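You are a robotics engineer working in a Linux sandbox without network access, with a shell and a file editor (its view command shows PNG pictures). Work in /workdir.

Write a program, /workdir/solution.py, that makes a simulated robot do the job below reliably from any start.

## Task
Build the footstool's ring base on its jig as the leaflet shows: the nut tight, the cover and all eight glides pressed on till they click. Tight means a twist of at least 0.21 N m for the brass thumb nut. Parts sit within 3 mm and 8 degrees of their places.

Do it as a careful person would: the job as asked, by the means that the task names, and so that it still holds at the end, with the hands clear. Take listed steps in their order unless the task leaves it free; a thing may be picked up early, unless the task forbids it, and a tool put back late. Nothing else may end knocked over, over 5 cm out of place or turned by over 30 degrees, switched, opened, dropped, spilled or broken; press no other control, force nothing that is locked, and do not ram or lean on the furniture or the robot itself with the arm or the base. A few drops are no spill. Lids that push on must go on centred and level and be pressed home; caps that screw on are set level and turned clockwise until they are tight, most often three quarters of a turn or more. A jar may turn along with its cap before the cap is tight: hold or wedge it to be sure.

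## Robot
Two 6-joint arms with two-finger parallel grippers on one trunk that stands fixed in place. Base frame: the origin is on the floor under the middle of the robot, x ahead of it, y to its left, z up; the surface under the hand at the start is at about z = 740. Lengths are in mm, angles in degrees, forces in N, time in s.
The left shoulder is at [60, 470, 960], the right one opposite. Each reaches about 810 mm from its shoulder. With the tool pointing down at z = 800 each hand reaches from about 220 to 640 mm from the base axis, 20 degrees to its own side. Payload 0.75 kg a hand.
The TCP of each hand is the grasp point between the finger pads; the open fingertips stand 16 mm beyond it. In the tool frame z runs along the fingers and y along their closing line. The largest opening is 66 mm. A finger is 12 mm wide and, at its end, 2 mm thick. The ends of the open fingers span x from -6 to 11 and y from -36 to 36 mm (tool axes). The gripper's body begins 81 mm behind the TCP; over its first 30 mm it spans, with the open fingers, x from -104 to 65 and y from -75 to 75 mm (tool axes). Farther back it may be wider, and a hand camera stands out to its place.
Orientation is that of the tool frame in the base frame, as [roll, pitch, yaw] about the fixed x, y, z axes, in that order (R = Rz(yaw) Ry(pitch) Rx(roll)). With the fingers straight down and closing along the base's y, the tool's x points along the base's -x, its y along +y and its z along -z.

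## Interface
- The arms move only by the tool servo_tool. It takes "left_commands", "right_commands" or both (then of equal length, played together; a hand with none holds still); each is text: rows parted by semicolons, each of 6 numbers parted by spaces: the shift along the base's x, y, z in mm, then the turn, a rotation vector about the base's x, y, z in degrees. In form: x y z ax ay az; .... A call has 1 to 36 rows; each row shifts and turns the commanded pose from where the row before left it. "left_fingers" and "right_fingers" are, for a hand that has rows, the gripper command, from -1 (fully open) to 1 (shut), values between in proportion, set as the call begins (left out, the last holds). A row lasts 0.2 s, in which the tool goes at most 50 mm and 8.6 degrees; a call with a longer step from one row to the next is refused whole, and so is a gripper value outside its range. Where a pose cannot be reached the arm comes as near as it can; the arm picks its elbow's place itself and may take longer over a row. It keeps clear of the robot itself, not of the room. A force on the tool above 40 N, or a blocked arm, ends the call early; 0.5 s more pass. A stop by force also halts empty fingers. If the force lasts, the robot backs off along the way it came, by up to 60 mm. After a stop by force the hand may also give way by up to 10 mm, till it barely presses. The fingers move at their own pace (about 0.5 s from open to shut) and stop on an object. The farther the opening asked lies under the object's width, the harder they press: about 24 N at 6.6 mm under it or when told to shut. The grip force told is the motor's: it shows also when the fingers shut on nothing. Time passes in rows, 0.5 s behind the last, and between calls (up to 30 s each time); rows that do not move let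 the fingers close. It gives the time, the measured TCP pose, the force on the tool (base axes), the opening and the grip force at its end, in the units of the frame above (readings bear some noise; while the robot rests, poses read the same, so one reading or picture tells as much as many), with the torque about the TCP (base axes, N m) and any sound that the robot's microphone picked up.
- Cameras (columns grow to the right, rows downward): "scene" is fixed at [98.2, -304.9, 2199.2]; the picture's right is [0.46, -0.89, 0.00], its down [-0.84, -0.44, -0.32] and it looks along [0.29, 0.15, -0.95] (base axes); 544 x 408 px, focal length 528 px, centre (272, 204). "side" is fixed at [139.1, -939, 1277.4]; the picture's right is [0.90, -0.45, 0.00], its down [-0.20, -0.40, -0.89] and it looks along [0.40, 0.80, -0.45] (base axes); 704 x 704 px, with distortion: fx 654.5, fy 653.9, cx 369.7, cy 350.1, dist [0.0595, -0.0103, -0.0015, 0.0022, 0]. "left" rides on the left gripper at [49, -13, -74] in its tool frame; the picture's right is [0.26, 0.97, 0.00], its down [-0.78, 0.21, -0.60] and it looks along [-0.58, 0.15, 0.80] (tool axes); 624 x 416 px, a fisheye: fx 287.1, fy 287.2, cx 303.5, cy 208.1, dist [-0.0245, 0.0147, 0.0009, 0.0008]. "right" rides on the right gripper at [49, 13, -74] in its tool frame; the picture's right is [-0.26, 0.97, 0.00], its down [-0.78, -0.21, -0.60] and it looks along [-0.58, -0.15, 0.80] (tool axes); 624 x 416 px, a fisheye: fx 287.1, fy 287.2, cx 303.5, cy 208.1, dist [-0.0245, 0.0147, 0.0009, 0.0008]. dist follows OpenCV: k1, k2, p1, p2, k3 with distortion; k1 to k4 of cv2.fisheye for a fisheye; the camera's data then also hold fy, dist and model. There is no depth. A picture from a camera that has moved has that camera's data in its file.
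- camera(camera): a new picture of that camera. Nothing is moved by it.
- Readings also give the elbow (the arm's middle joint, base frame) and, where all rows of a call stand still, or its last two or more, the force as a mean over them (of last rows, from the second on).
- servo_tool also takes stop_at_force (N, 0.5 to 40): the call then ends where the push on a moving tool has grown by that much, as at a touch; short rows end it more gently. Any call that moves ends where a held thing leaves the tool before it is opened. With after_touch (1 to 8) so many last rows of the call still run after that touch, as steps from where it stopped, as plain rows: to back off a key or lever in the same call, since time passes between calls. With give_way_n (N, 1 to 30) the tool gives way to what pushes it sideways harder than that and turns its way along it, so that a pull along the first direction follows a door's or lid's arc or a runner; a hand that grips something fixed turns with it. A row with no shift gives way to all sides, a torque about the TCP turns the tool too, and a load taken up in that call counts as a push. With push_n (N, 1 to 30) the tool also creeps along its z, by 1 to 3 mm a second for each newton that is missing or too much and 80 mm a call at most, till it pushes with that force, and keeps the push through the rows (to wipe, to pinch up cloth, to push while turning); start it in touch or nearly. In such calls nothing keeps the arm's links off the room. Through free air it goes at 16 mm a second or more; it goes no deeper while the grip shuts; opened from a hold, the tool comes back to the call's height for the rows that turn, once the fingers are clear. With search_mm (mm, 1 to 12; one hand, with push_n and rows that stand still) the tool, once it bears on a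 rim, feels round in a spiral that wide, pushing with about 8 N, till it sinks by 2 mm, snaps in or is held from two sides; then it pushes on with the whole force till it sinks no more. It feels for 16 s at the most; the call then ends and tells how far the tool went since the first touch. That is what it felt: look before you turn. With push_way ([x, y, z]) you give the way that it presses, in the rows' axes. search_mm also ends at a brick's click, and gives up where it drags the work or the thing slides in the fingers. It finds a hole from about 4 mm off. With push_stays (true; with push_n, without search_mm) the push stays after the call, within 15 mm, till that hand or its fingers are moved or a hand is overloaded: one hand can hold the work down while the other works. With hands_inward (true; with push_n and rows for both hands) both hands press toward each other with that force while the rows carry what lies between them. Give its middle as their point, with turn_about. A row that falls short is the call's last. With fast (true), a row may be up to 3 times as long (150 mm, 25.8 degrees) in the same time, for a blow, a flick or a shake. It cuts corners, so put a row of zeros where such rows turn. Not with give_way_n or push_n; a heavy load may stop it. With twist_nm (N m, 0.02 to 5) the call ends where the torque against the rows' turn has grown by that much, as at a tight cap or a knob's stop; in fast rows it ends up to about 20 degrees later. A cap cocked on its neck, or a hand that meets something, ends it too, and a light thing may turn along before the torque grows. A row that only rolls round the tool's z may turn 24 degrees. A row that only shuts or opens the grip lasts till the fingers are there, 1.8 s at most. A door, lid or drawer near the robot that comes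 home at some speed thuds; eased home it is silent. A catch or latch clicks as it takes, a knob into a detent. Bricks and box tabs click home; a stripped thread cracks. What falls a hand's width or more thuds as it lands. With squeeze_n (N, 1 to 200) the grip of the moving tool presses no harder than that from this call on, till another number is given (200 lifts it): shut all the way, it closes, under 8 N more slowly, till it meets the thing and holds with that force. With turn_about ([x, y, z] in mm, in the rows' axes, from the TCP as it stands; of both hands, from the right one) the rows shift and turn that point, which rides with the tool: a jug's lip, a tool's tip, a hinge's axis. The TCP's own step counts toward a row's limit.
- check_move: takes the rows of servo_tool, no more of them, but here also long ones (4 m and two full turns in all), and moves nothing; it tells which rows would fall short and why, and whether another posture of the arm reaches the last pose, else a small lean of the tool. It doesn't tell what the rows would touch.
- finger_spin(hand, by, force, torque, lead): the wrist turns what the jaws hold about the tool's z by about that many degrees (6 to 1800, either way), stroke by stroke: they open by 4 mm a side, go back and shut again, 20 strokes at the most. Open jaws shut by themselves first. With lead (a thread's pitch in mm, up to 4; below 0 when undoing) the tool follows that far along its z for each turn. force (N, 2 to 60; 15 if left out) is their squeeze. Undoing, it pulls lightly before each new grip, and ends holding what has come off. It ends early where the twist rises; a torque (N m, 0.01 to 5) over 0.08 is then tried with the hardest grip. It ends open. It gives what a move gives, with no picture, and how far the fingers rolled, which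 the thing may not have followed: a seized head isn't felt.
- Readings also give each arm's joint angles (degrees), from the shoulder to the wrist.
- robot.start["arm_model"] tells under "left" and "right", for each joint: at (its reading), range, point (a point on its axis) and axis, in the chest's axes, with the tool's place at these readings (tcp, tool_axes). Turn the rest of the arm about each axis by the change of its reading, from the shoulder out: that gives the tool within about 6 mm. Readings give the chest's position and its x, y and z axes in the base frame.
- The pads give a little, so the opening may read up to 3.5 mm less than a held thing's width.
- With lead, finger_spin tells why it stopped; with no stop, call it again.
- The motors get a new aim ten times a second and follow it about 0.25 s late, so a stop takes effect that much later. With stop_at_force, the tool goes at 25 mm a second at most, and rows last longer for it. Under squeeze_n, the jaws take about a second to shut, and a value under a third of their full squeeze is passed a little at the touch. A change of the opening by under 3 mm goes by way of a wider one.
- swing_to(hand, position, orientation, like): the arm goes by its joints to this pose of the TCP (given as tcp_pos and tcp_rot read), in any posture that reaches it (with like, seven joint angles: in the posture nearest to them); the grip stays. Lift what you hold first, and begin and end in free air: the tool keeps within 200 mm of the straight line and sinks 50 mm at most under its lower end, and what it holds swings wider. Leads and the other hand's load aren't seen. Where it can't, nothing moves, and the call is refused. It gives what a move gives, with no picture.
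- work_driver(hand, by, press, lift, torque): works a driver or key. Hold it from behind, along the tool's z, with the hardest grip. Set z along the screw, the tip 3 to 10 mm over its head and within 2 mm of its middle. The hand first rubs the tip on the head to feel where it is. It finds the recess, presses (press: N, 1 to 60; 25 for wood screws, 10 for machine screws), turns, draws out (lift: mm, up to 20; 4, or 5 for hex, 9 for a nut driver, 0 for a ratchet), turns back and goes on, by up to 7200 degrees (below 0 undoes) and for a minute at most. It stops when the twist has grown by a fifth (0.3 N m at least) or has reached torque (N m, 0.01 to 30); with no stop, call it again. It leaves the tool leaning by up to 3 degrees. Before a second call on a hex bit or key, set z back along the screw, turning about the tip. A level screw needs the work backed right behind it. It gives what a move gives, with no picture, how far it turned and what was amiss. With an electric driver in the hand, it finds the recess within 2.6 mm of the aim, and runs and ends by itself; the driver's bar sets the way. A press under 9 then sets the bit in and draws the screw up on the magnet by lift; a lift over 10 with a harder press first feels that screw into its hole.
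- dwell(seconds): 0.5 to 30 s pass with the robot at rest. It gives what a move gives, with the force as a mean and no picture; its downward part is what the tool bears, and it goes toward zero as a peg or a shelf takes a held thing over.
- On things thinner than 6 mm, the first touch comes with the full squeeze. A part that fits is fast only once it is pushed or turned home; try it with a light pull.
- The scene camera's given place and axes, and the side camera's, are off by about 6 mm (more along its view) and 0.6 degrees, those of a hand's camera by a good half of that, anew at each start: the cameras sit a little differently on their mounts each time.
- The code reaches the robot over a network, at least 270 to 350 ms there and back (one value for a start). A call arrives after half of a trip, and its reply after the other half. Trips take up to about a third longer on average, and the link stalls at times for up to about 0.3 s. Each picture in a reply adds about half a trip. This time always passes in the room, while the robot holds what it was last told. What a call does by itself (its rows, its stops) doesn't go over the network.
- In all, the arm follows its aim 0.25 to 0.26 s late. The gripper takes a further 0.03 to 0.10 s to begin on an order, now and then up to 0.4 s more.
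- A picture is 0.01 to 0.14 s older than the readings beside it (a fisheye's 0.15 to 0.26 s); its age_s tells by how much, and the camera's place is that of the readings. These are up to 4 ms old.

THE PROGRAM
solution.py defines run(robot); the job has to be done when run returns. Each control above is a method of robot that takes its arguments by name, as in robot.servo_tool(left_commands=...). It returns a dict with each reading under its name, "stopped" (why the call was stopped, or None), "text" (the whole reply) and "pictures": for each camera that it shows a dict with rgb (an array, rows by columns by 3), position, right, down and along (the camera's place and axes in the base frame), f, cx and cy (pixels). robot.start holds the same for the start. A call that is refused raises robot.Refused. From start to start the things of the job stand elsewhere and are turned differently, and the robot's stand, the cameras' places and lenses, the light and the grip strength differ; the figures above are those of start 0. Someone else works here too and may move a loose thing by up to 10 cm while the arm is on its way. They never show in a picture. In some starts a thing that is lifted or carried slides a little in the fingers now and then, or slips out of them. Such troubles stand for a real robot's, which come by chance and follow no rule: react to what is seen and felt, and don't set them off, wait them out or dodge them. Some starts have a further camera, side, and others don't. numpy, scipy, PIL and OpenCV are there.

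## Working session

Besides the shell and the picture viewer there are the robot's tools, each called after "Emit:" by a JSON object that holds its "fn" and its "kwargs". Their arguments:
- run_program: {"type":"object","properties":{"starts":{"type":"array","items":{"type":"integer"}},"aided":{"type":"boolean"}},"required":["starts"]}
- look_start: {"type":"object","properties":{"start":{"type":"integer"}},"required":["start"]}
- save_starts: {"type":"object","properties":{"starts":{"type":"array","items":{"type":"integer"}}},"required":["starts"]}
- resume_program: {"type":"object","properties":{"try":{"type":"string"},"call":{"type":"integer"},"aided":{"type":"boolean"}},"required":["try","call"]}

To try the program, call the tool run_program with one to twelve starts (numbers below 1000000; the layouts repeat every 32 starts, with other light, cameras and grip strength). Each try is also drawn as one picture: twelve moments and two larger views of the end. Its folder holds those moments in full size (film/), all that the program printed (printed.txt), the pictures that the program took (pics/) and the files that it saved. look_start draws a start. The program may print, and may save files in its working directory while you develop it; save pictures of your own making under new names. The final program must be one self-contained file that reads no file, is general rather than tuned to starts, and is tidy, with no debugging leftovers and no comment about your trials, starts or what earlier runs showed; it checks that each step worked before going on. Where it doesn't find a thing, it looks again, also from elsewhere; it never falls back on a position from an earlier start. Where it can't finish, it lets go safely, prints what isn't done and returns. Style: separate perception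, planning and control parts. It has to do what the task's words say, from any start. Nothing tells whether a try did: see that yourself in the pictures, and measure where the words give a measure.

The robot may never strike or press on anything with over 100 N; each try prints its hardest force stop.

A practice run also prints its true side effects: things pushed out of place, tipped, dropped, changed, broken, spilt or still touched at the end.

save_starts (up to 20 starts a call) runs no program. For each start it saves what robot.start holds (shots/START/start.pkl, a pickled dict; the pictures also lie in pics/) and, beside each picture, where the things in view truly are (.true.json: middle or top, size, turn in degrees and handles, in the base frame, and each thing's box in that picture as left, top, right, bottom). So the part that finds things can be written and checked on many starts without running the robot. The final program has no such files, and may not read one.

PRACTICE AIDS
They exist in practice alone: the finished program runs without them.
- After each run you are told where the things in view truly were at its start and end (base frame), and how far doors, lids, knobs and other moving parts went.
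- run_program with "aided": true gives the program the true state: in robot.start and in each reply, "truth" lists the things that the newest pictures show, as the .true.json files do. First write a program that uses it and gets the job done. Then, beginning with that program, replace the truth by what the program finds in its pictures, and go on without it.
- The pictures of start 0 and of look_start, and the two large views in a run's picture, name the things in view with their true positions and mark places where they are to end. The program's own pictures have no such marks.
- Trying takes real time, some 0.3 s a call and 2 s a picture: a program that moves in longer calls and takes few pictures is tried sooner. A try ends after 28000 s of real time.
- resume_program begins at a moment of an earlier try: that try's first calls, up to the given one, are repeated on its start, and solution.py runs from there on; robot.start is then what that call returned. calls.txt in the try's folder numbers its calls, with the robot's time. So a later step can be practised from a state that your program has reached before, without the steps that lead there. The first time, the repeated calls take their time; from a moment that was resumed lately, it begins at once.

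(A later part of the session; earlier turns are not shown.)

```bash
sub('j_grasps.py','''        """The arm's side, the grasp and the opening to pick the part up with, or None."""''','''        """The arm's side, the grasp as made and as the part then lies, and the opening; or None."""''')
sub('j_grasps.py','''        return list(self.linkages)[arm], self.grasps.tools[kind, variant], openings[tight]
''','''        return list(self.linkages)[arm], *self.grasps.tools[kind, [variant, 0]], openings[tight]
''')
between('j_grasps.py','    def release(','    def next_stop','''    def release(self, side, grasp, seat, like=None):
        """The cost and the tool pose of the best way to bring the held part into a seat."""
        poses, costs = like_poses(self.part.shape)
        tools = seat.frame @ poses @ grasp
        costs = costs + strain(self.linkages[side], tools, self.grasps.opening, self.obstacles)
        if like is not None:
            turns = np.array([norm(step_between(like, tool)[3:]) for tool in tools])
            costs += np.where(turns < 35, (turns / 15) ** 2, np.inf)
        return costs.min(), tools[costs.argmin()]

    def lookout(self, side, grasp, tool, seat):
        """A tool pose above a seat from which the camera sees past the held part, if it can."""
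        linkage, shape = self.linkages[side], self.part.shape
        above = shifted(tool, UP * min(seat.depth + 15, 30))
        for shift in (0, 10, 20, 30) if seat.depth and shape is not LEG else ():
            option = shifted(above, -shift * level(heading(tool[:3, 0])))
            held = Thing(shape, option @ inverse(grasp))
            target = seat.frame[None, :3, 3] + UP * (seat.depth + 4)
            if (linkage.allows(linkage.joints(option))
                    and self.obstacles.gaps(option[None], hand_balls(self.grasps.opening), 9) > 8
                    and not hidden(target, apply(option, SIGHT_LINE[0]), [held])[0]):
                return option
        return above

''')
open('src/j_grasps.py','a').write('''

def awkwardness(part, bench):
    """Ranks loose parts: those that lie upright, on top and near the jig's front come first."""
    points = apply(part.frame, part.shape.dots)
    others = [other for other in bench.loose if other is not part]
    covered = hidden(points[::15], part.middle + 1000 * UP, others).any()
    return (200 * covered + 100 * part.failures + min(tilt_of(part.frame), 60)
            - part.middle[2] / 2 + part.middle[0] / 20)


def best_tool(tools, linkages, costs):
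    """The arm's side and the one of the tool poses for which costs(linkage) is least."""
    table = np.array([costs(linkage) for linkage in linkages.values()])
    if np.isinf(table.min()):
        raise Trouble("no arm gets there")
    arm, index = np.unravel_index(table.argmin(), table.shape)
    return list(linkages)[arm], tools[index]


def best_poke(point, linkages, obstacles):
    """The arm's side and the tool pose with which shut fingertips stand on a point."""
    tools = np.array([pinch(point + UP * 5 * sind(pitch), yaw, pitch, 0)
                      for pitch in range(0, 50, 6) for yaw in range(0, 360, 10)])
    return best_tool(tools, linkages, lambda linkage: strain(linkage, tools, 0, obstacles))


def ring_grasp(angle, goal, bench, linkages):
    """The arm's side and the grasp on the ring with which to slide the jig to a goal."""
    spots = [(at, 0.1 * abs(at - angle)) for at in angle + np.arange(-12, 13, 2.0)]
    grasps, costs = map(np.array, zip(*[
        (pinch(level(at) * RING_RADIUS + UP * (RING_TOP - 8), at + side, pitch, 6), cost)
        for at, cost in spots for side in (90, -90) for pitch in range(-40, 41, 10)]))
    jig, obstacles = bench.jig.frame, Obstacles(bench.things())
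    beyond = Obstacles(bench.fixtures[1:])
    way = (goal - jig)[:3, 3]

    def total(linkage):
        across = sind(heading(way) - linkage.outward((jig @ grasps[0])[:3, 3]))
        return (costs + 3 * across ** 2 + strain(linkage, jig @ grasps, RING_OPENING, obstacles)
                + strain(linkage, shifted(jig, way) @ grasps, RING_OPENING, beyond))

    return best_tool(grasps, linkages, total)


def drop_off(part, grasp, linkage, bench):
    """A tool pose that brings a held part down onto a free spot, as near upright as it can."""
    obstacles, linkages = Obstacles(bench.things(part)), {linkage.side: linkage}
    points = apply(inverse(grasp), part.shape.mesh.points)
    tools = []
    for radius in (part.shape.extent, part.shape.extent / 2):
        for spot in free_spots(np.zeros((1, 3)), radius, 0, bench, linkages, obstacles):
            for pitch in range(-30, 46, 5):
                tool = pointing(spot, linkage.outward(spot), pitch)
                offsets = apply(tool, points) - spot
                tools.append(shifted(tool, -vec(*offsets[:, :2].mean(0), offsets[:, 2].min() - 1)))
    tools = np.array(tools).reshape(-1, 4, 4)
    costs = np.arange(len(tools)) / 10 + [tilt_of(tool @ inverse(grasp)) / 5 for tool in tools]
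    return best_tool(tools, linkages, lambda _: costs + strain(
        linkage, shifted(tools, 3 * UP), grasps_of(part.shape).opening, obstacles))[1]
''')
sub('m_arm.py','''class Trouble(Exception):
    """A step went wrong. Looking again and starting it anew may mend it."""


''','')
sub('a_geometry.py','''import Rotation

''','''import Rotation


class Trouble(Exception):
    """A step went wrong. Looking again and starting it anew may mend it."""


''')
sub('k_seats.py','@dataclass\nclass Pull','''def seated(part, seat):
    """The pose of a part that lies level in its seat. Only the hub's play there matters."""
    if part.shape is not HUB:
        return seat.frame
    local = inverse(seat.frame) @ part.frame
    return seat.frame @ pose(np.clip(local[:3, 3], -1, 1) * (1, 1, 0), rot(UP * heading(local[:3, 0])))


@dataclass
class Pull''')
open('src/k_seats.py','a').write('''

def places_aside(part, pull, bench, linkages):
    """Resting places for a part that are clear of the jig before and after a pull."""
    obstacles = Obstacles(bench.things(part) + [Thing(JIG, pull.goal)])
    places = resting_places(part, bench, linkages, obstacles)
    return [place for place in places
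            if floor_under(apply(place.frame, [part.shape.middle]), obstacles.things) < TABLE + 10]
''')
E
cat > d_trace.py <<'E'
import pickle,time,traceback,copy
np.set_printoptions(precision=1,suppress=True,linewidth=200)
_NAMES={'stool leg':LEG,'stool hub':HUB,'clamp disc':DISC,'brass thumb nut':NUT,'hub cover':COVER,'ring glide':GLIDE}
_SH={s.name:s for s in(JIG,CLUTTER,TRAY,RACK,LEAFLET,*PARTS)}
_LOG=open('trace.txt','w');_print=print;_S={'n':0,'pics':0,'truth':None,'tr':[]}
def log(*a):_print(_S['n'],*a,file=_LOG,flush=True)
class _R:
    def __init__(s,r):s.r=r;s.start=r.start;s.Refused=r.Refused
    def __getattr__(s,name):
        def f(**k):
            r=getattr(s.r,name)(**k);_S['n']+=1
            if name=='camera':_S['truth']=r.get('truth');_S['pics']+=1;_S['data']=r['pictures'][k['camera']]
            elif r.get('heard') or r['stopped'] or any('reach' in x for x in r):log('   !!',r.get('heard'),r['stopped'],[(x,r[x]) for x in r if 'reach' in x])
            return r
        return f
def _truth(part):
    B=_S['job'].arms.bench;T=[t for t in _S['truth'] or [] if _NAMES.get(t['name']) is part.shape]
    if not T or _S.get('J') is None:return ''
    c=apply(inverse(B.home),part.middle)+_S['J'];t=min(T,key=lambda t:norm(t['centre']-c));return f"| true {vec(*t['centre'])-_S['J']} t{t['tilt']} y{t['yaw']} err {c-t['centre']} tilt {tilt_of(part.frame):.0f}"
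def _rel(p):return apply(inverse(_S['job'].arms.bench.home),p)
def _state():
    j=_S['job'];B=j.arms.bench;P=lambda L:[(t.shape.name,t.frame,t.sure) for t in L]
    return dict(home=B.home,fix=P(B.fixtures),fitted=P(B.fitted),loose=P(B.loose),mounts=j.eyes.mounts,J=_S.get('J'),step=_S.get('step'),
      arms={a.side:(a.linkage.errors,a.slack,a.q,a.width,B.loose.index(a.load) if a.load else None,a.grasp,a.aim,a.sense) for a in j.arms})
def _wrap(cls,name,before=None,after=None):
    f=getattr(cls,name)
    def g(*a,**k):
        m=before(*a,**k) if before else None
        try:r=f(*a,**k)
        except Trouble as t:
            if not hasattr(t,'told'):t.told=1;log('TROUBLE',name,t);_S['tr'].append(f"{_S['n']}:{t}"[:70])
            raise
        if after:after(r,m,*a,**k)
        return r
    setattr(cls,name,g)
_track=track
def track(thing,doubt,pictures,others):
    f=_track(thing,doubt,pictures,others);log('    track',thing.shape.name,f'{f.share:.2f} {f.detail:.2f} n{f.count}',step_between(np.eye(4),inverse(doubt.about)@f.frame@inverse(thing.frame)@doubt.about));return f
_identify=identify
def identify(g,p,o):
    f=_identify(g,p,o)
    if _S['job'].bench:log('    identify',g.shape.name,len(p),f'{f.share:.2f} {f.detail:.2f} n{f.count}',_rel(apply(f.frame,g.shape.middle)),round(tilt_of(f.frame)))
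    return f
def _shot(r,m,e,arm):
    d=dict(_S['data']);d['rgb']=cv2.imencode('.png',d['rgb'])[1];pickle.dump((arm.side,d,_S['truth'],_state()),open(f"s{_S['n']:04d}.pkl",'wb'))
    for t in _S['truth'] or []:
        if t['name']=='clamp disc' and _S.get('J') is None:_S['J']=vec(*t['centre'])+(-83,355,-19)
_wrap(Eyes,'shot',None,_shot)
_wrap(Eyes,'get_bearings',None,lambda r,m,e:log('bearings',e.bench.home[:3,3],len(e.bench.fixtures),[(t.shape.name[:3],*map(int,_rel(t.middle)),round(tilt_of(t.frame)),int(t.sure)) for t in e.bench.loose]))
_wrap(Eyes,'inspect',None,lambda r,m,e,p:log('  inspected',_truth(p)))
_wrap(Eyes,'confirm',None,lambda r,m,e,p,a:log('  confirmed',_truth(p)))
_wrap(Eyes,'search_bench',lambda e,t:log('SEARCH'),lambda r,m,e,t:log([(t.shape.name[:3],*map(int,_rel(t.middle)),round(tilt_of(t.frame)),int(t.sure)) for t in e.bench.loose]))
_wrap(Eyes,'check_grasp',None,lambda r,m,e,a,p:log('  in hand',_truth(a.load)))
_wrap(Eyes,'sits_right',None,lambda r,m,e,p,s,pic:log('  sits',r,vec(*misfit(p,s),tilt_of(p.frame)),_truth(p)))
_wrap(Eyes,'find_jig_again',None,lambda r,m,e:log('  jig at',step_between(e.bench.home,e.bench.jig.frame)))
_wrap(Hands,'carry',lambda h,p,s:log('CARRY',p.shape.name,_rel(p.middle),round(tilt_of(p.frame)),p.sure))
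_wrap(Hands,'grip',lambda h,a,t,o,s:log('  grip',a.side,s.name,round(180-tilt_of(t)),o,a.linkage.joints(t).round()),lambda r,m,h,a,t,o,s:log('  gripped',a.width,a.reading('finger_force'),step_between(t,a.tool)))
_wrap(Hands,'put',lambda h,a,w,s:log('  put',a.side,_rel(s.frame[:3,3]),round(tilt_of(s.frame)),s.depth))
_wrap(Hands,'insert',lambda h,a,t,d:_S.update(goal=t),lambda r,m,h,a,t,d:(log('  inserted',step_between(t,a.tool),round(180-tilt_of(t)),a.slack.round(2).tolist()),_S.update(goal=None)))
_wrap(Hands,'press_home',lambda h,p:log('  press home'),lambda r,m,h,p:log('  pressed',r))
_wrap(Hands,'hand_over',lambda h,g,o:log('  hand over',g.side,g.linkage.joints(o.tool).round()))
_wrap(Hands,'lay_down',lambda h,a:log('  lay down'))
_wrap(Hands,'withdraw',lambda h,a,o:_S.update(goal=None))
_wrap(Hands,'slide_jig',lambda h,a,g:log('SLIDE',a,_rel(g[:3,3])))
_wrap(Arm,'push',None,lambda r,m,a,f:log('    push',f,a.tool[:3,3],a.reading('contact_force'),a.clicked))
_wrap(Arm,'move',None,lambda r,m,a,g,*x,**k:_S.get('goal') is not None and log('    at',step_between(_S['goal'],a.tool)[:3],'aim',step_between(_S['goal'],g)[:3],a.reading('contact_force')))
_wrap(NutRunner,'stroke',None,lambda r,m,n:log('  stroke',r,round(n.turned),n.twist(),n.arm.width,n.arm.reading('contact_force'),step_between(n.tool(n.spin(),n.turned),n.arm.tool)))
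_wrap(NutRunner,'tighten',None,lambda r,m,n:(log('  tighten',round(r,2),round(n.turned),n.arm.width),_S.update(nut=(round(r,2),round(n.turned)))))
for _n in('fit','fasten_nut','draw_jig_near','return_jig'):_wrap(Job,_n)
def _restore(job,d):
    T=lambda L:[Thing(_SH[n],f,s) for n,f,s in L];B=Bench(d['home']);B.fixtures=T(d['fix']);B.jig=B.fixtures[0];B.fitted=T(d['fitted']);B.loose=T(d['loose']);_S['J']=d['J']
    job.arms.bench=job.bench=B;job.eyes.mounts=d['mounts'];job.hands=Hands(job.arms,job.eyes)
    for a in job.arms:e,a.slack,q,w,l,g,a.aim,a.sense=d['arms'][a.side];a.linkage=Linkage(a.side,e)
def run(robot):
    job=_S['job']=Job(_R(robot));steps=job.steps();first=0;t0=time.process_time();cfg=eval(open('/workdir/cfg.txt').read())
    if robot.start['time']>0:d=pickle.load(open(cfg['resume'],'rb'));_restore(job,d);first=d['step'];_S['n']=int(cfg['resume'][-8:-4])
    Job.TRIES=cfg.get('tries',9)
    try:
        for k in range(first,min(len(steps),cfg.get('stop',99))):
            _S['step']=k
            if k:pickle.dump(_state(),open(f"step{k:02d}_{_S['n']:04d}.pkl",'wb'))
            log('STEP',k,steps[k][0]);job.persist(steps[k][1])
        _print('DONE',end=' ')
    except Trouble as t:_print('GAVE UP at',k,end=' ')
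    except Exception:_print(traceback.format_exc()[-700:]);log(traceback.format_exc())
    job.finish();_print(_S['n'],'calls',_S['pics'],'pics',round(time.process_time()-t0),'cpu',_S.get('nut'),_S['tr'][:12])
E
echo "{'tries':2,'stop':8}" > cfg.txt; python3 build.py d_trace.py && python3 -m pyflakes core.py 2>/dev/null; cd /tmp && python3 -c "
import sys;sys.path.insert(0,'/workdir');import solution"; df -h /workdir | tail -1
```

```text
/dev/vda        252G  2.3G   79G   3% /
```

Emit:
{"fn": "run_program", "kwargs": {"starts": [9], "aided": true}}

```text
start 9: the program ran to its end; ended at 520 s after 263 calls; force stops 0; side effects: none; picture: runs/020_start9/film.png
truly, at the start (base frame, mm): stool leg middle [460.0, 397.0, 782.0], turned -97.0 degrees; stool leg middle [335.0, 388.0, 755.0], turned 166.0 degrees; stool leg middle [613.0, 377.0, 752.0], turned -153.0 degrees; stool leg middle [524.0, 376.0, 782.0], turned -88.0 degrees; stool hub middle [484.0, -174.0, 783.0], turned -100.0 degrees; clamp disc middle [547.0, -281.0, 759.0], turned -90.0 degrees; brass thumb nut middle [449.0, -370.0, 746.0], turned -132.0 degrees; hub cover middle [303.0, -332.0, 756.0], turned -131.0 degrees; ring glide middle [330.0, -131.0, 756.0], turned 110.0 degrees; ring glide middle [618.0, -175.0, 747.0], turned -162.0 degrees; ring glide middle [410.0, -136.0, 756.0], turned 97.0 degrees; ring glide middle [395.0, -423.0, 747.0], turned -34.0 degrees; ring glide middle [443.0, -257.0, 756.0], turned -77.0 degrees; ring glide middle [632.0, -265.0, 747.0], turned -156.0 degrees; ring glide middle [337.0, -203.0, 756.0], turned -13.0 degrees; ring glide middle [271.0, -173.0, 747.0], turned 175.0 degrees
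truly, at the end (base frame, mm): stool leg middle [404.0, 134.0, 820.0], turned 134.0 degrees; stool leg middle [523.0, 134.0, 820.0], turned 45.0 degrees; stool leg middle [523.0, 15.0, 820.0], turned -44.0 degrees; stool leg middle [405.0, 14.0, 820.0], turned -135.0 degrees; stool hub middle [464.0, 74.0, 789.0], turned -90.0 degrees; clamp disc middle [464.0, 73.0, 809.0], turned -7.0 degrees; brass thumb nut middle [449.0, -370.0, 746.0], turned -132.0 degrees; hub cover middle [303.0, -332.0, 756.0], turned -131.0 degrees; ring glide middle [330.0, -131.0, 756.0], turned 110.0 degrees; ring glide middle [618.0, -175.0, 747.0], turned -162.0 degrees; ring glide middle [410.0, -136.0, 756.0], turned 97.0 degrees; ring glide middle [395.0, -423.0, 747.0], turned -34.0 degrees; ring glide middle [443.0, -257.0, 756.0], turned -77.0 degrees; ring glide middle [632.0, -265.0, 747.0], turned -156.0 degrees; ring glide middle [337.0, -203.0, 756.0], turned -13.0 degrees; ring glide middle [271.0, -173.0, 747.0], turned 175.0 degrees
DONE 263 calls 61 pics 88 cpu None ["171:the leg doesn't sit right", '214:the left arm was stopped: left hand out of reach, approached as fa']
```

```bash
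cd /workdir && ls && wc -l src/*.py d_trace.py && cat cfg.txt && cat d_trace.py && cat build.py ed.py
```

```text
__pycache__
ba.py
build.py
cal.py
cfg.txt
core.py
d_survey.py
d_trace.py
det.py
devlib.py
dv.py
ed.py
fing.py
mont.py
mt.py
o1
o1.txt
o2
ortho.py
pics
pr.sh
runs
shots
sim.py
solution.py
src
start0
t.py
tr.py
v
vis.py
xlib.py
   216 src/a_geometry.py
   183 src/b_shapes.py
    80 src/c_linkage.py
   236 src/d_picture.py
   130 src/e_calibration.py
   272 src/f_parts.py
    58 src/g_bench.py
    96 src/h_clearance.py
    44 src/i_views.py
   330 src/j_grasps.py
    94 src/k_seats.py
   207 src/m_arm.py
   156 src/n_eyes.py
   255 src/o_hands.py
   141 src/p_job.py
    86 d_trace.py
  2584 total
{'tries':2,'stop':8}
import pickle,time,traceback,copy
np.set_printoptions(precision=1,suppress=True,linewidth=200)
_NAMES={'stool leg':LEG,'stool hub':HUB,'clamp disc':DISC,'brass thumb nut':NUT,'hub cover':COVER,'ring glide':GLIDE}
_SH={s.name:s for s in(JIG,CLUTTER,TRAY,RACK,LEAFLET,*PARTS)}
_LOG=open('trace.txt','w');_print=print;_S={'n':0,'pics':0,'truth':None,'tr':[]}
def log(*a):_print(_S['n'],*a,file=_LOG,flush=True)
class _R:
    def __init__(s,r):s.r=r;s.start=r.start;s.Refused=r.Refused
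    def __getattr__(s,name):
        def f(**k):
            r=getattr(s.r,name)(**k);_S['n']+=1
            if name=='camera':_S['truth']=r.get('truth');_S['pics']+=1;_S['data']=r['pictures'][k['camera']]
            elif r.get('heard') or r['stopped'] or any('reach' in x for x in r):log('   !!',r.get('heard'),r['stopped'],[(x,r[x]) for x in r if 'reach' in x])
            return r
        return f
def _truth(part):
    B=_S['job'].arms.bench;T=[t for t in _S['truth'] or [] if _NAMES.get(t['name']) is part.shape]
    if not T or _S.get('J') is None:return ''
    c=apply(inverse(B.home),part.middle)+_S['J'];t=min(T,key=lambda t:norm(t['centre']-c));return f"| true {vec(*t['centre'])-_S['J']} t{t['tilt']} y{t['yaw']} err {c-t['centre']} tilt {tilt_of(part.frame):.0f}"
def _rel(p):return apply(inverse(_S['job'].arms.bench.home),p)
def _state():
    j=_S['job'];B=j.arms.bench;P=lambda L:[(t.shape.name,t.frame,t.sure) for t in L]
    return dict(home=B.home,fix=P(B.fixtures),fitted=P(B.fitted),loose=P(B.loose),mounts=j.eyes.mounts,J=_S.get('J'),step=_S.get('step'),
      arms={a.side:(a.linkage.errors,a.slack,a.q,a.width,B.loose.index(a.load) if a.load else None,a.grasp,a.aim,a.sense) for a in j.arms})
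def _wrap(cls,name,before=None,after=None):
    f=getattr(cls,name)
    def g(*a,**k):
        m=before(*a,**k) if before else None
        try:r=f(*a,**k)
        except Trouble as t:
            if not hasattr(t,'told'):t.told=1;log('TROUBLE',name,t);_S['tr'].append(f"{_S['n']}:{t}"[:70])
            raise
        if after:after(r,m,*a,**k)
        return r
    setattr(cls,name,g)
_track=track
def track(thing,doubt,pictures,others):
    f=_track(thing,doubt,pictures,others);log('    track',thing.shape.name,f'{f.share:.2f} {f.detail:.2f} n{f.count}',step_between(np.eye(4),inverse(doubt.about)@f.frame@inverse(thing.frame)@doubt.about));return f
_identify=identify
def identify(g,p,o):
    f=_identify(g,p,o)
    if _S['job'].bench:log('    identify',g.shape.name,len(p),f'{f.share:.2f} {f.detail:.2f} n{f.count}',_rel(apply(f.frame,g.shape.middle)),round(tilt_of(f.frame)))
    return f
def _shot(r,m,e,arm):
    d=dict(_S['data']);d['rgb']=cv2.imencode('.png',d['rgb'])[1];pickle.dump((arm.side,d,_S['truth'],_state()),open(f"s{_S['n']:04d}.pkl",'wb'))
    for t in _S['truth'] or []:
        if t['name']=='clamp disc' and _S.get('J') is None:_S['J']=vec(*t['centre'])+(-83,355,-19)
_wrap(Eyes,'shot',None,_shot)
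_wrap(Eyes,'get_bearings',None,lambda r,m,e:log('bearings',e.bench.home[:3,3],len(e.bench.fixtures),[(t.shape.name[:3],*map(int,_rel(t.middle)),round(tilt_of(t.frame)),int(t.sure)) for t in e.bench.loose]))
_wrap(Eyes,'inspect',None,lambda r,m,e,p:log('  inspected',_truth(p)))
_wrap(Eyes,'confirm',None,lambda r,m,e,p,a:log('  confirmed',_truth(p)))
_wrap(Eyes,'search_bench',lambda e,t:log('SEARCH'),lambda r,m,e,t:log([(t.shape.name[:3],*map(int,_rel(t.middle)),round(tilt_of(t.frame)),int(t.sure)) for t in e.bench.loose]))
_wrap(Eyes,'check_grasp',None,lambda r,m,e,a,p:log('  in hand',_truth(a.load)))
_wrap(Eyes,'sits_right',None,lambda r,m,e,p,s,pic:log('  sits',r,vec(*misfit(p,s),tilt_of(p.frame)),_truth(p)))
_wrap(Eyes,'find_jig_again',None,lambda r,m,e:log('  jig at',step_between(e.bench.home,e.bench.jig.frame)))
_wrap(Hands,'carry',lambda h,p,s:log('CARRY',p.shape.name,_rel(p.middle),round(tilt_of(p.frame)),p.sure))
_wrap(Hands,'grip',lambda h,a,t,o,s:log('  grip',a.side,s.name,round(180-tilt_of(t)),o,a.linkage.joints(t).round()),lambda r,m,h,a,t,o,s:log('  gripped',a.width,a.reading('finger_force'),step_between(t,a.tool)))
_wrap(Hands,'put',lambda h,a,w,s:log('  put',a.side,_rel(s.frame[:3,3]),round(tilt_of(s.frame)),s.depth))
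_wrap(Hands,'insert',lambda h,a,t,d:_S.update(goal=t),lambda r,m,h,a,t,d:(log('  inserted',step_between(t,a.tool),round(180-tilt_of(t)),a.slack.round(2).tolist()),_S.update(goal=None)))
_wrap(Hands,'press_home',lambda h,p:log('  press home'),lambda r,m,h,p:log('  pressed',r))
_wrap(Hands,'hand_over',lambda h,g,o:log('  hand over',g.side,g.linkage.joints(o.tool).round()))
_wrap(Hands,'lay_down',lambda h,a:log('  lay down'))
_wrap(Hands,'withdraw',lambda h,a,o:_S.update(goal=None))
_wrap(Hands,'slide_jig',lambda h,a,g:log('SLIDE',a,_rel(g[:3,3])))
_wrap(Arm,'push',None,lambda r,m,a,f:log('    push',f,a.tool[:3,3],a.reading('contact_force'),a.clicked))
_wrap(Arm,'move',None,lambda r,m,a,g,*x,**k:_S.get('goal') is not None and log('    at',step_between(_S['goal'],a.tool)[:3],'aim',step_between(_S['goal'],g)[:3],a.reading('contact_force')))
_wrap(NutRunner,'stroke',None,lambda r,m,n:log('  stroke',r,round(n.turned),n.twist(),n.arm.width,n.arm.reading('contact_force'),step_between(n.tool(n.spin(),n.turned),n.arm.tool)))
_wrap(NutRunner,'tighten',None,lambda r,m,n:(log('  tighten',round(r,2),round(n.turned),n.arm.width),_S.update(nut=(round(r,2),round(n.turned)))))
for _n in('fit','fasten_nut','draw_jig_near','return_jig'):_wrap(Job,_n)
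def _restore(job,d):
    T=lambda L:[Thing(_SH[n],f,s) for n,f,s in L];B=Bench(d['home']);B.fixtures=T(d['fix']);B.jig=B.fixtures[0];B.fitted=T(d['fitted']);B.loose=T(d['loose']);_S['J']=d['J']
    job.arms.bench=job.bench=B;job.eyes.mounts=d['mounts'];job.hands=Hands(job.arms,job.eyes)
    for a in job.arms:e,a.slack,q,w,l,g,a.aim,a.sense=d['arms'][a.side];a.linkage=Linkage(a.side,e)
def run(robot):
    job=_S['job']=Job(_R(robot));steps=job.steps();first=0;t0=time.process_time();cfg=eval(open('/workdir/cfg.txt').read())
    if robot.start['time']>0:d=pickle.load(open(cfg['resume'],'rb'));_restore(job,d);first=d['step'];_S['n']=int(cfg['resume'][-8:-4])
    Job.TRIES=cfg.get('tries',9)
    try:
        for k in range(first,min(len(steps),cfg.get('stop',99))):
            _S['step']=k
            if k:pickle.dump(_state(),open(f"step{k:02d}_{_S['n']:04d}.pkl",'wb'))
            log('STEP',k,steps[k][0]);job.persist(steps[k][1])
        _print('DONE',end=' ')
    except Trouble as t:_print('GAVE UP at',k,end=' ')
    except Exception:_print(traceback.format_exc()[-700:]);log(traceback.format_exc())
    job.finish();_print(_S['n'],'calls',_S['pics'],'pics',round(time.process_time()-t0),'cpu',_S.get('nut'),_S['tr'][:12])
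import glob,sys
def text(): return ''.join(open(f).read().rstrip('\n')+'\n\n\n' for f in sorted(glob.glob('/workdir/src/[a-z]_*.py'))).rstrip('\n')+'\n'
if __name__=='__main__':
    open('/workdir/core.py','w').write(text())
    if len(sys.argv)>1: open('/workdir/solution.py','w').write(text()+('' if sys.argv[1]=='final' else '\n\n'+open(sys.argv[1]).read()))
def sub(f,a,b,n=1):
    f=f if '/' in f or f.startswith(('d_s','det','dv')) else 'src/'+f
    s=open(f).read();assert s.count(a)>=1,(f,a);assert n!=1 or s.count(a)==1,(f,a,s.count(a));open(f,'w').write(s.replace(a,b))
def between(f,a,b,new):
    f=f if '/' in f else 'src/'+f
    s=open(f).read();i=s.index(a);j=len(s) if b is None else s.index(b,i+1);open(f,'w').write(s[:i]+new+s[j:])
```

```bash
cd /workdir && cat src/a_geometry.py src/b_shapes.py
```

```text
import os

os.environ.setdefault("OPENBLAS_NUM_THREADS", "1")

import functools
import itertools
from dataclasses import dataclass

import cv2
import numpy as np
from scipy.interpolate import CubicSpline
from scipy.optimize import least_squares
from scipy.spatial import ConvexHull, cKDTree
from scipy.spatial.transform import Rotation


class Trouble(Exception):
    """A step went wrong. Looking again and starting it anew may mend it."""


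# ======================================================================================
# Geometry. Poses are 4 x 4 matrices; lengths are in mm and angles in degrees.
# ======================================================================================

EX, EY, UP = np.eye(3)


def vec(*values):
    return np.array(values, float)


def norm(v):
    return np.linalg.norm(v, axis=-1)


def unit(v):
    return v / np.maximum(norm(v), 1e-12)[..., None]


def sind(angle):
    return np.sin(np.radians(angle))


def cosd(angle):
    return np.cos(np.radians(angle))


def heading(v):
    return np.degrees(np.arctan2(v[1], v[0]))


def level(angle):
    """The level unit vector with this heading."""
    return vec(cosd(angle), sind(angle), 0)


def wrap(angle, period=360):
    return (angle + period / 2) % period - period / 2


def angle_between(a, b):
    return np.degrees(np.arccos(np.clip(unit(a) @ unit(b), -1, 1)))


def rot(turn):
    """The rotation matrix of a rotation vector."""
    return cv2.Rodrigues(np.radians(np.asarray(turn, float)))[0]


def turn_of(rotation):
    """The rotation vector of a rotation matrix."""
    return Rotation.from_matrix(rotation[:3, :3]).as_rotvec(degrees=True)


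def pose(position=(0, 0, 0), rotation=np.eye(3)):
    result = np.eye(4)
    result[:3, :3], result[:3, 3] = rotation, position
    return result


def inverse(frame):
    return pose(-frame[:3, :3].T @ frame[:3, 3], frame[:3, :3].T)


def apply(frame, points):
    return np.asarray(points, float) @ frame[:3, :3].T + frame[:3, 3]


def apply_each(frames, points):
    return points @ np.swapaxes(frames[:, :3, :3], 1, 2) + frames[:, None, :3, 3]


def shifted(frame, shift):
    return pose(shift) @ frame


def nudged(frame, step):
    """The frame shifted by step[:3] and turned about its own origin by step[3:]."""
    return pose(frame[:3, 3] + step[:3], rot(step[3:]) @ frame[:3, :3])


def step_between(start, end):
    """The step with which nudged() takes one frame to the other."""
    return np.r_[end[:3, 3] - start[:3, 3], turn_of(end[:3, :3] @ start[:3, :3].T)]


def turning(turn, about=(0, 0, 0)):
    return pose(about, rot(turn)) @ pose(-np.asarray(about))


def tilt_of(frame):
    return angle_between(frame[:3, 2], UP)


def turn_onto(a, b):
    """The least turn that takes direction a to direction b."""
    axis = np.cross(a, b)
    if norm(axis) < 1e-9:
        axis = np.cross(a, EX if abs(unit(a)[0]) < 0.9 else EY)
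    return unit(axis) * angle_between(a, b)


class Mesh:
    """Closed triangle surfaces, with what it takes to tell their outline from any eye."""

    CREASE = 38

    def __init__(self, *shells):
        starts = np.cumsum([0] + [len(points) for points, _ in shells])
        self.points = np.vstack([points for points, _ in shells])
        faces = np.vstack([shell[1] + start for shell, start in zip(shells, starts)])
        a, b, c = self.points[faces.T]
        normals = np.cross(b - a, c - a)
        real = norm(normals) > 1e-7
        self.faces, self.normals = faces[real], unit(normals[real])
        sides = np.sort(np.vstack([self.faces[:, k] for k in ([0, 1], [1, 2], [2, 0])]), 1)
        order = np.lexsort(sides.T)
        twin = np.flatnonzero((sides[order[1:]] == sides[order[:-1]]).all(1))
        self.edges = sides[order[twin]]
        self.edge_faces = np.c_[order[twin], order[twin + 1]] % len(self.faces)
        first, second = self.normals[self.edge_faces.T]
        self.sharp = (first * second).sum(1) < cosd(self.CREASE)
        self.edge_shell = np.searchsorted(starts, self.edges[:, 0], "right") - 1

    def facing(self, eye):
        return ((eye - self.points[self.faces[:, 0]]) * self.normals).sum(1) > 0

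    def outline(self, eye, spacing):
        """Samples, `spacing` radians apart, of the rims and creases that face the eye.

        Returns their edges, their shares along these edges, and which are on a rim."""
        first, second = self.facing(eye)[self.edge_faces.T]
        edges = np.flatnonzero((first != second) | (first & second & self.sharp))
        a, b = self.points[self.edges[edges].T]
        lengths = norm(unit(a - eye) - unit(b - eye))
        ends = np.cumsum(lengths)
        along = np.arange(spacing / 2, ends[-1], spacing)
        which = np.searchsorted(ends, along)
        shares = 1 - (ends[which] - along) / lengths[which]
        return edges[which], 0.1 + 0.8 * shares, (first != second)[edges[which]]

    def depth(self, eye, rays):
        """How far each unit ray from the eye goes until it meets the surface."""
        front = self.facing(eye)
        a, b, c = self.points[self.faces[front].T] - eye
        rays32 = rays.astype(np.float32)
        inside = np.ones((len(rays), len(a)), bool)
        for p, q in ((a, b), (b, c), (c, a)):
            inside &= rays32 @ np.cross(p, q).T.astype(np.float32) <= 0
        ray, face = np.nonzero(inside)
        normals = self.normals[front][face]
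        reach = (normals * a[face]).sum(1) / np.minimum((normals * rays[ray]).sum(1), -1e-9)
        nearest = np.full(len(rays), np.inf)
        np.minimum.at(nearest, ray, reach)
        return nearest

    def dots(self, spacing, faces):
        """Points spread evenly over some of the faces."""
        a, b, c = corners = self.points[self.faces[faces].T]
        counts = np.ceil(2 * norm(np.cross(b - a, c - a)) / spacing ** 2).astype(int)
        shares = np.random.default_rng(0).dirichlet((1, 1, 1), counts.sum())
        points = np.einsum("nk,knc->nc", shares, np.repeat(corners, counts, 1))
        cells = np.floor(points / spacing) @ (1, 1e3, 1e6)
        return points[np.unique(cells, return_index=True)[1]]


def skin(loops):
    """The surface through loops of points, each running anticlockwise round the way on."""
    count, size = loops.shape[:2]
    i, j = np.mgrid[:count - 1, :size]
    a, b = i * size + j, i * size + (j + 1) % size
    faces = np.r_[np.stack([a, b, b + size], -1), np.stack([a, b + size, a + size], -1)]
    return loops.reshape(-1, 3), faces.reshape(-1, 3)


def lathe(profile, sides=32, at=(0, 0, 0)):
    """The surface of revolution of (radius, height) pairs that go up its outer side."""
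    circle = np.array([level(a) for a in np.arange(sides) * 360 / sides])
    return skin(np.array([radius * circle + height * UP + at for radius, height in profile]))


def hull(points):
    points = np.array(points, float)
    solid = ConvexHull(points)
    a, b, c = points[solid.simplices.T]
    inward = (np.cross(b - a, c - a) * solid.equations[:, :3]).sum(1) < 0
    return points, np.where(inward[:, None], solid.simplices[:, ::-1], solid.simplices)


def box(xs, ys, zs):
    return hull(list(itertools.product(xs, ys, zs)))


def fourfold(shell, start=0):
    """Four copies of a shell, a quarter turn apart."""
    return [(shell[0] @ rot(UP * (start + 90 * k)).T, shell[1]) for k in range(4)]
# ======================================================================================
# Shapes: the parts, the fixtures and the hand. Origins lie at the bottom.
# ======================================================================================

TABLE = 740
PLATE_HALF, PLATE_TOP = 165, 14.7
RING_RADIUS, RING_BOTTOM, RING_TOP, PIN_TOP = 145, 79.4, 95, 114
POST_ANGLE = 22.5
HUB_PINS, FLANGE_TOP, STUD_TOP = 20, 40, 69
LEG_SPAN = 125
LEG_CHORD = unit(vec(LEG_SPAN, 0, 40))
FINGERTIP, PAD_MIDDLE, WIDEST = 16.8, 3.0, 66

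# How the logarithms of red, green and blue mostly grow from a thing out over its rim.
DARK, BLUE, WOOD = vec(0.7, 0.3, 0), vec(1, 0, -1), vec(-1, 0, 1)
BRASS, PALE, PLAIN = vec(0, -0.6, 1), vec(0, 0, -1), vec(0, 0, 0)


class Shape:
    """A mesh made of pieces of different tones.

    It looks the same after a turn by `period` degrees about its z; 0 means round."""

    def __init__(self, name, period, *pieces):
        self.name, self.period = name, period
        self.mesh = Mesh(*[shell for _, *shells in pieces for shell in shells])
        self.tones = np.array([tone for tone, *shells in pieces for _ in shells])
        self.low, self.high = self.mesh.points.min(0), self.mesh.points.max(0)
        self.middle = (self.low + self.high) / 2
        self.radius, self.height = self.high[1], self.high[2]
        self.extent = norm(self.mesh.points - self.middle).max()

    def dots(self):
        """Points on its surface, but for the flat of a board, on which things stand."""
        mesh = self.mesh
        low = mesh.points[mesh.faces, 2].max(1) < (BOARDS[self][2] + 0.1 if self in BOARDS else -1e9)
        return mesh.dots(2.5 if self.extent < 250 else 6, ~low | (abs(mesh.normals[:, 2]) < 0.9))


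def rounded(half_x, half_y, corner, steps=4):
    """The outline of a rectangle with rounded corners, anticlockwise."""
    signs = ((1, 1), (-1, 1), (-1, -1), (1, -1))
    return np.array([(sx * (half_x - corner) + corner * cosd(90 * k + a),
                      sy * (half_y - corner) + corner * sind(90 * k + a))
                     for k, (sx, sy) in enumerate(signs) for a in np.linspace(0, 90, steps)])


def washer(radius, hole, low, high, at=(0, 0, 0), sides=32):
    return lathe([(hole, low), (radius, low), (radius, high), (hole, high), (hole, low)], sides, at)


def cap(radius, height, edge, hole, depth):
    """A puck with a rounded top edge and a hole from below."""
    shoulder = rounded(radius, height, edge, 3)[:3]
    return lathe([(0, depth), (hole, depth), (hole, 0), (radius, 0), *shoulder, (0, height)], 40)


def pin(radius, low, high, x, foot=()):
    shaft = [(radius, high - 1.3 * radius), (0.25 * radius, high), (0, high)]
    return lathe([*foot, (radius, low), *shaft], 20, (x, 0, 0))


leg_height = CubicSpline(np.linspace(6, 119, 7), (5.5, 6.6, 15.5, 28.0, 39.6, 44.9, 44.6))


def leg_bar():
    loops = []
    for x in np.linspace(6, 119, 22):
        across = unit(vec(-leg_height(x, 1), 0, 1))
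        section = rounded(np.interp(x, (6, 16, 30), (5.7, 7.3, 8.2)), 4.6, 1.8)
        loops.append(vec(x, 0, leg_height(x)) + section @ np.array([EY, across]))
    return skin(np.array(loops))


def jig_pieces():
    section = rounded(11.85, (RING_TOP - RING_BOTTOM) / 2, 3.65)
    section += (RING_RADIUS, (RING_TOP + RING_BOTTOM) / 2)
    boss = [(10.9, RING_TOP), (10.9, RING_TOP + 10)]
    bar = ((25.65, PLATE_TOP), (36, PLATE_TOP), (36, 25.8), (28.4, 25.8), (25.65, 21.5))
    plate = rounded(PLATE_HALF, PLATE_HALF, 25, 7)
    return [
        (DARK, lathe([*section, section[0]], 96),
         *fourfold(pin(3.45, RING_TOP, PIN_TOP, RING_RADIUS), 45),
         *fourfold(pin(3.45, RING_TOP + 10, PIN_TOP, RING_RADIUS, boss))),
        (WOOD, hull([(x, y, z) for x, y in plate for z in (0, PLATE_TOP)])),
        (BLUE, *fourfold(box((132, 170), (-11.7, 11.7), (PLATE_TOP, RING_BOTTOM)), POST_ANGLE)),
        (PLAIN, *fourfold(box((142, 170), (-8.7, 8.7), (RING_TOP, 98.7)), POST_ANGLE)),
        (PALE, *fourfold(hull([(x, y, z) for x, z in bar for y in (-15.9, 15.9)])))]


JIG = Shape("jig", 90, *jig_pieces())
RING = Shape("ring", 0, jig_pieces()[0][:2])
TRAY = Shape("tray", 180, (WOOD, box((-139.7, 139.7), (-104.7, 104.7), (0, 9))))
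RACK = Shape("rack", 360, (WOOD, box((-129.5, 129.5), (-95, 95), (0, 9))),
             (PLAIN, box((-115, 115), (-73, -42.4), (9, 56.8)),
              box((-115, 115), (51.6, 67.8), (9, 16.8))))
BOARDS = {JIG: (PLATE_HALF, PLATE_HALF, PLATE_TOP), TRAY: TRAY.high, RACK: (*RACK.high[:2], 9)}
LEAFLET = Shape("leaflet", 360, (PLAIN, hull([
    (up * cosd(62) + behind, y, 3 + up * sind(62))
    for up in (0, 297) for y in (-207, 207) for behind in (0, 2)])))
# The bin, the rags and the spare fixture, which have fixed places round that of the jig.
CLUTTER = Shape("clutter", 360, (PLAIN, box((55, 410), (422, 578), (0, 78)),
                                 box((150, 420), (-700, -495), (0, 60)),
                                 box((402, 520), (-530, -248), (0, 40))))
HUB = Shape("hub", 90,
            (DARK, box((-24.6, 24.6), (-24.6, 24.6), (0, 7.3)),
             lathe([(19.4, 7.3), (19.4, 29.7), (27.9, 29.7), (27.9, FLANGE_TOP),
                    (0, FLANGE_TOP)], 48)),
            (PLAIN, pin(3.8, FLANGE_TOP, STUD_TOP, 0),
             *fourfold(pin(2.95, FLANGE_TOP, 47.5, HUB_PINS), 45)))
LEG = Shape("leg", 360, (DARK, leg_bar(), washer(8.5, 3.9, 0, 10),
                         washer(11, 4.4, 40, 50, (LEG_SPAN, 0, 0))))
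DISC = Shape("clamp disc", 0, (PLAIN, washer(27, 4.55, 0, 8, sides=48)))
NUT = Shape("thumb nut", 0, (BRASS, washer(15.8, 4.5, 0, 12, sides=36)))
COVER = Shape("cover", 0, (PLAIN, cap(21.4, 21, 4.85, 18, 15)))
GLIDE = Shape("glide", 0, (BLUE, cap(10.9, 14.2, 1.55, 3.9, 10)))
PARTS = {HUB: 1, LEG: 4, DISC: 1, NUT: 1, COVER: 1, GLIDE: 8}


@dataclass(eq=False)
class Thing:
    shape: Shape
    frame: np.ndarray
    sure: bool = False  # whether its pose is known well enough to reach for it
    failures: int = 0

    @property
    def middle(self):
        return apply(self.frame, self.shape.middle)

    def turned_over(self):
        return Thing(self.shape, self.frame @ turning(180 * EY, self.shape.middle))


def centred(shape, middle, rotation=np.eye(3)):
    return Thing(shape, pose(middle, rotation) @ pose(-shape.middle))


def floor_under(points, things):
    """The height of the bench, or of the board on it, below each point."""
    floor = np.full(points.shape[:-1], float(TABLE))
    for board in things:
        if board.shape in BOARDS:
            *half, top = BOARDS[board.shape]
            floor[(abs(apply(inverse(board.frame), points)[..., :2]) < half).all(-1)] = TABLE + top
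    return floor


def finger_loops(opening):
    """The cross-sections of the finger on the tool's +y side, from its root to its tip."""
    rungs = [(-48.9 + 8.63 * sind(a), 18.86 + 8.63 * cosd(a), 25.9)
             for a in np.linspace(-70, 50, 8)]
    rungs += [(16 - back, 8.49 + 0.2 * back, 2.1 + 0.446 * back - 0.677 * (back / 50) ** 2)
              for back in np.linspace(54.8, 16 - FINGERTIP, 5)]
    loops = []
    for z, front, outer in rungs:
        rear, inner = -1.84 - 0.362 * (16 - z), 0.04 + 0.101 * (16 - z)
        loops.append([(rear, inner, z), (front, inner, z), (front, outer, z), (rear, outer, z)])
    return np.array(loops) + EY * opening / 2


def fingers_shape(opening):
    loops = finger_loops(opening)
    loops = np.r_[[np.tile(loops[0].mean(0), (4, 1))], loops, [np.tile(loops[-1].mean(0), (4, 1))]]
    shape = Shape("fingers", 360, (DARK, skin(loops), skin(loops[:, ::-1] * (1, -1, 1))))
    shape.mesh.sharp[:] = False
    return shape


def finger_roots(opening):
    """The boxes between the fingers and the gripper's rail."""
    inner, outer = opening / 2 + 5, opening / 2 + 27
    return [((-30, 21), (inner, outer), (-81, -56)), ((-30, 21), (-outer, -inner), (-81, -56))]


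# The gripper's rail, the wrist, the hand camera and the bracket on the far side of the wrist.
HAND_BOXES = [((-27, 27), (-75, 75), (-99, -79)), ((-25, 25), (-28, 28), (-220, -99)),
              ((37, 65), (-24, 24), (-92, -68)), ((-104, -25), (-22, 22), (-135, -95))]
HAND = Shape("hand", 360, (DARK, *[box(*corners) for corners in HAND_BOXES + finger_roots(16)],
                           *[hull(finger_loops(16).reshape(-1, 3) * (1, y, 1)) for y in (1, -1)]))
```

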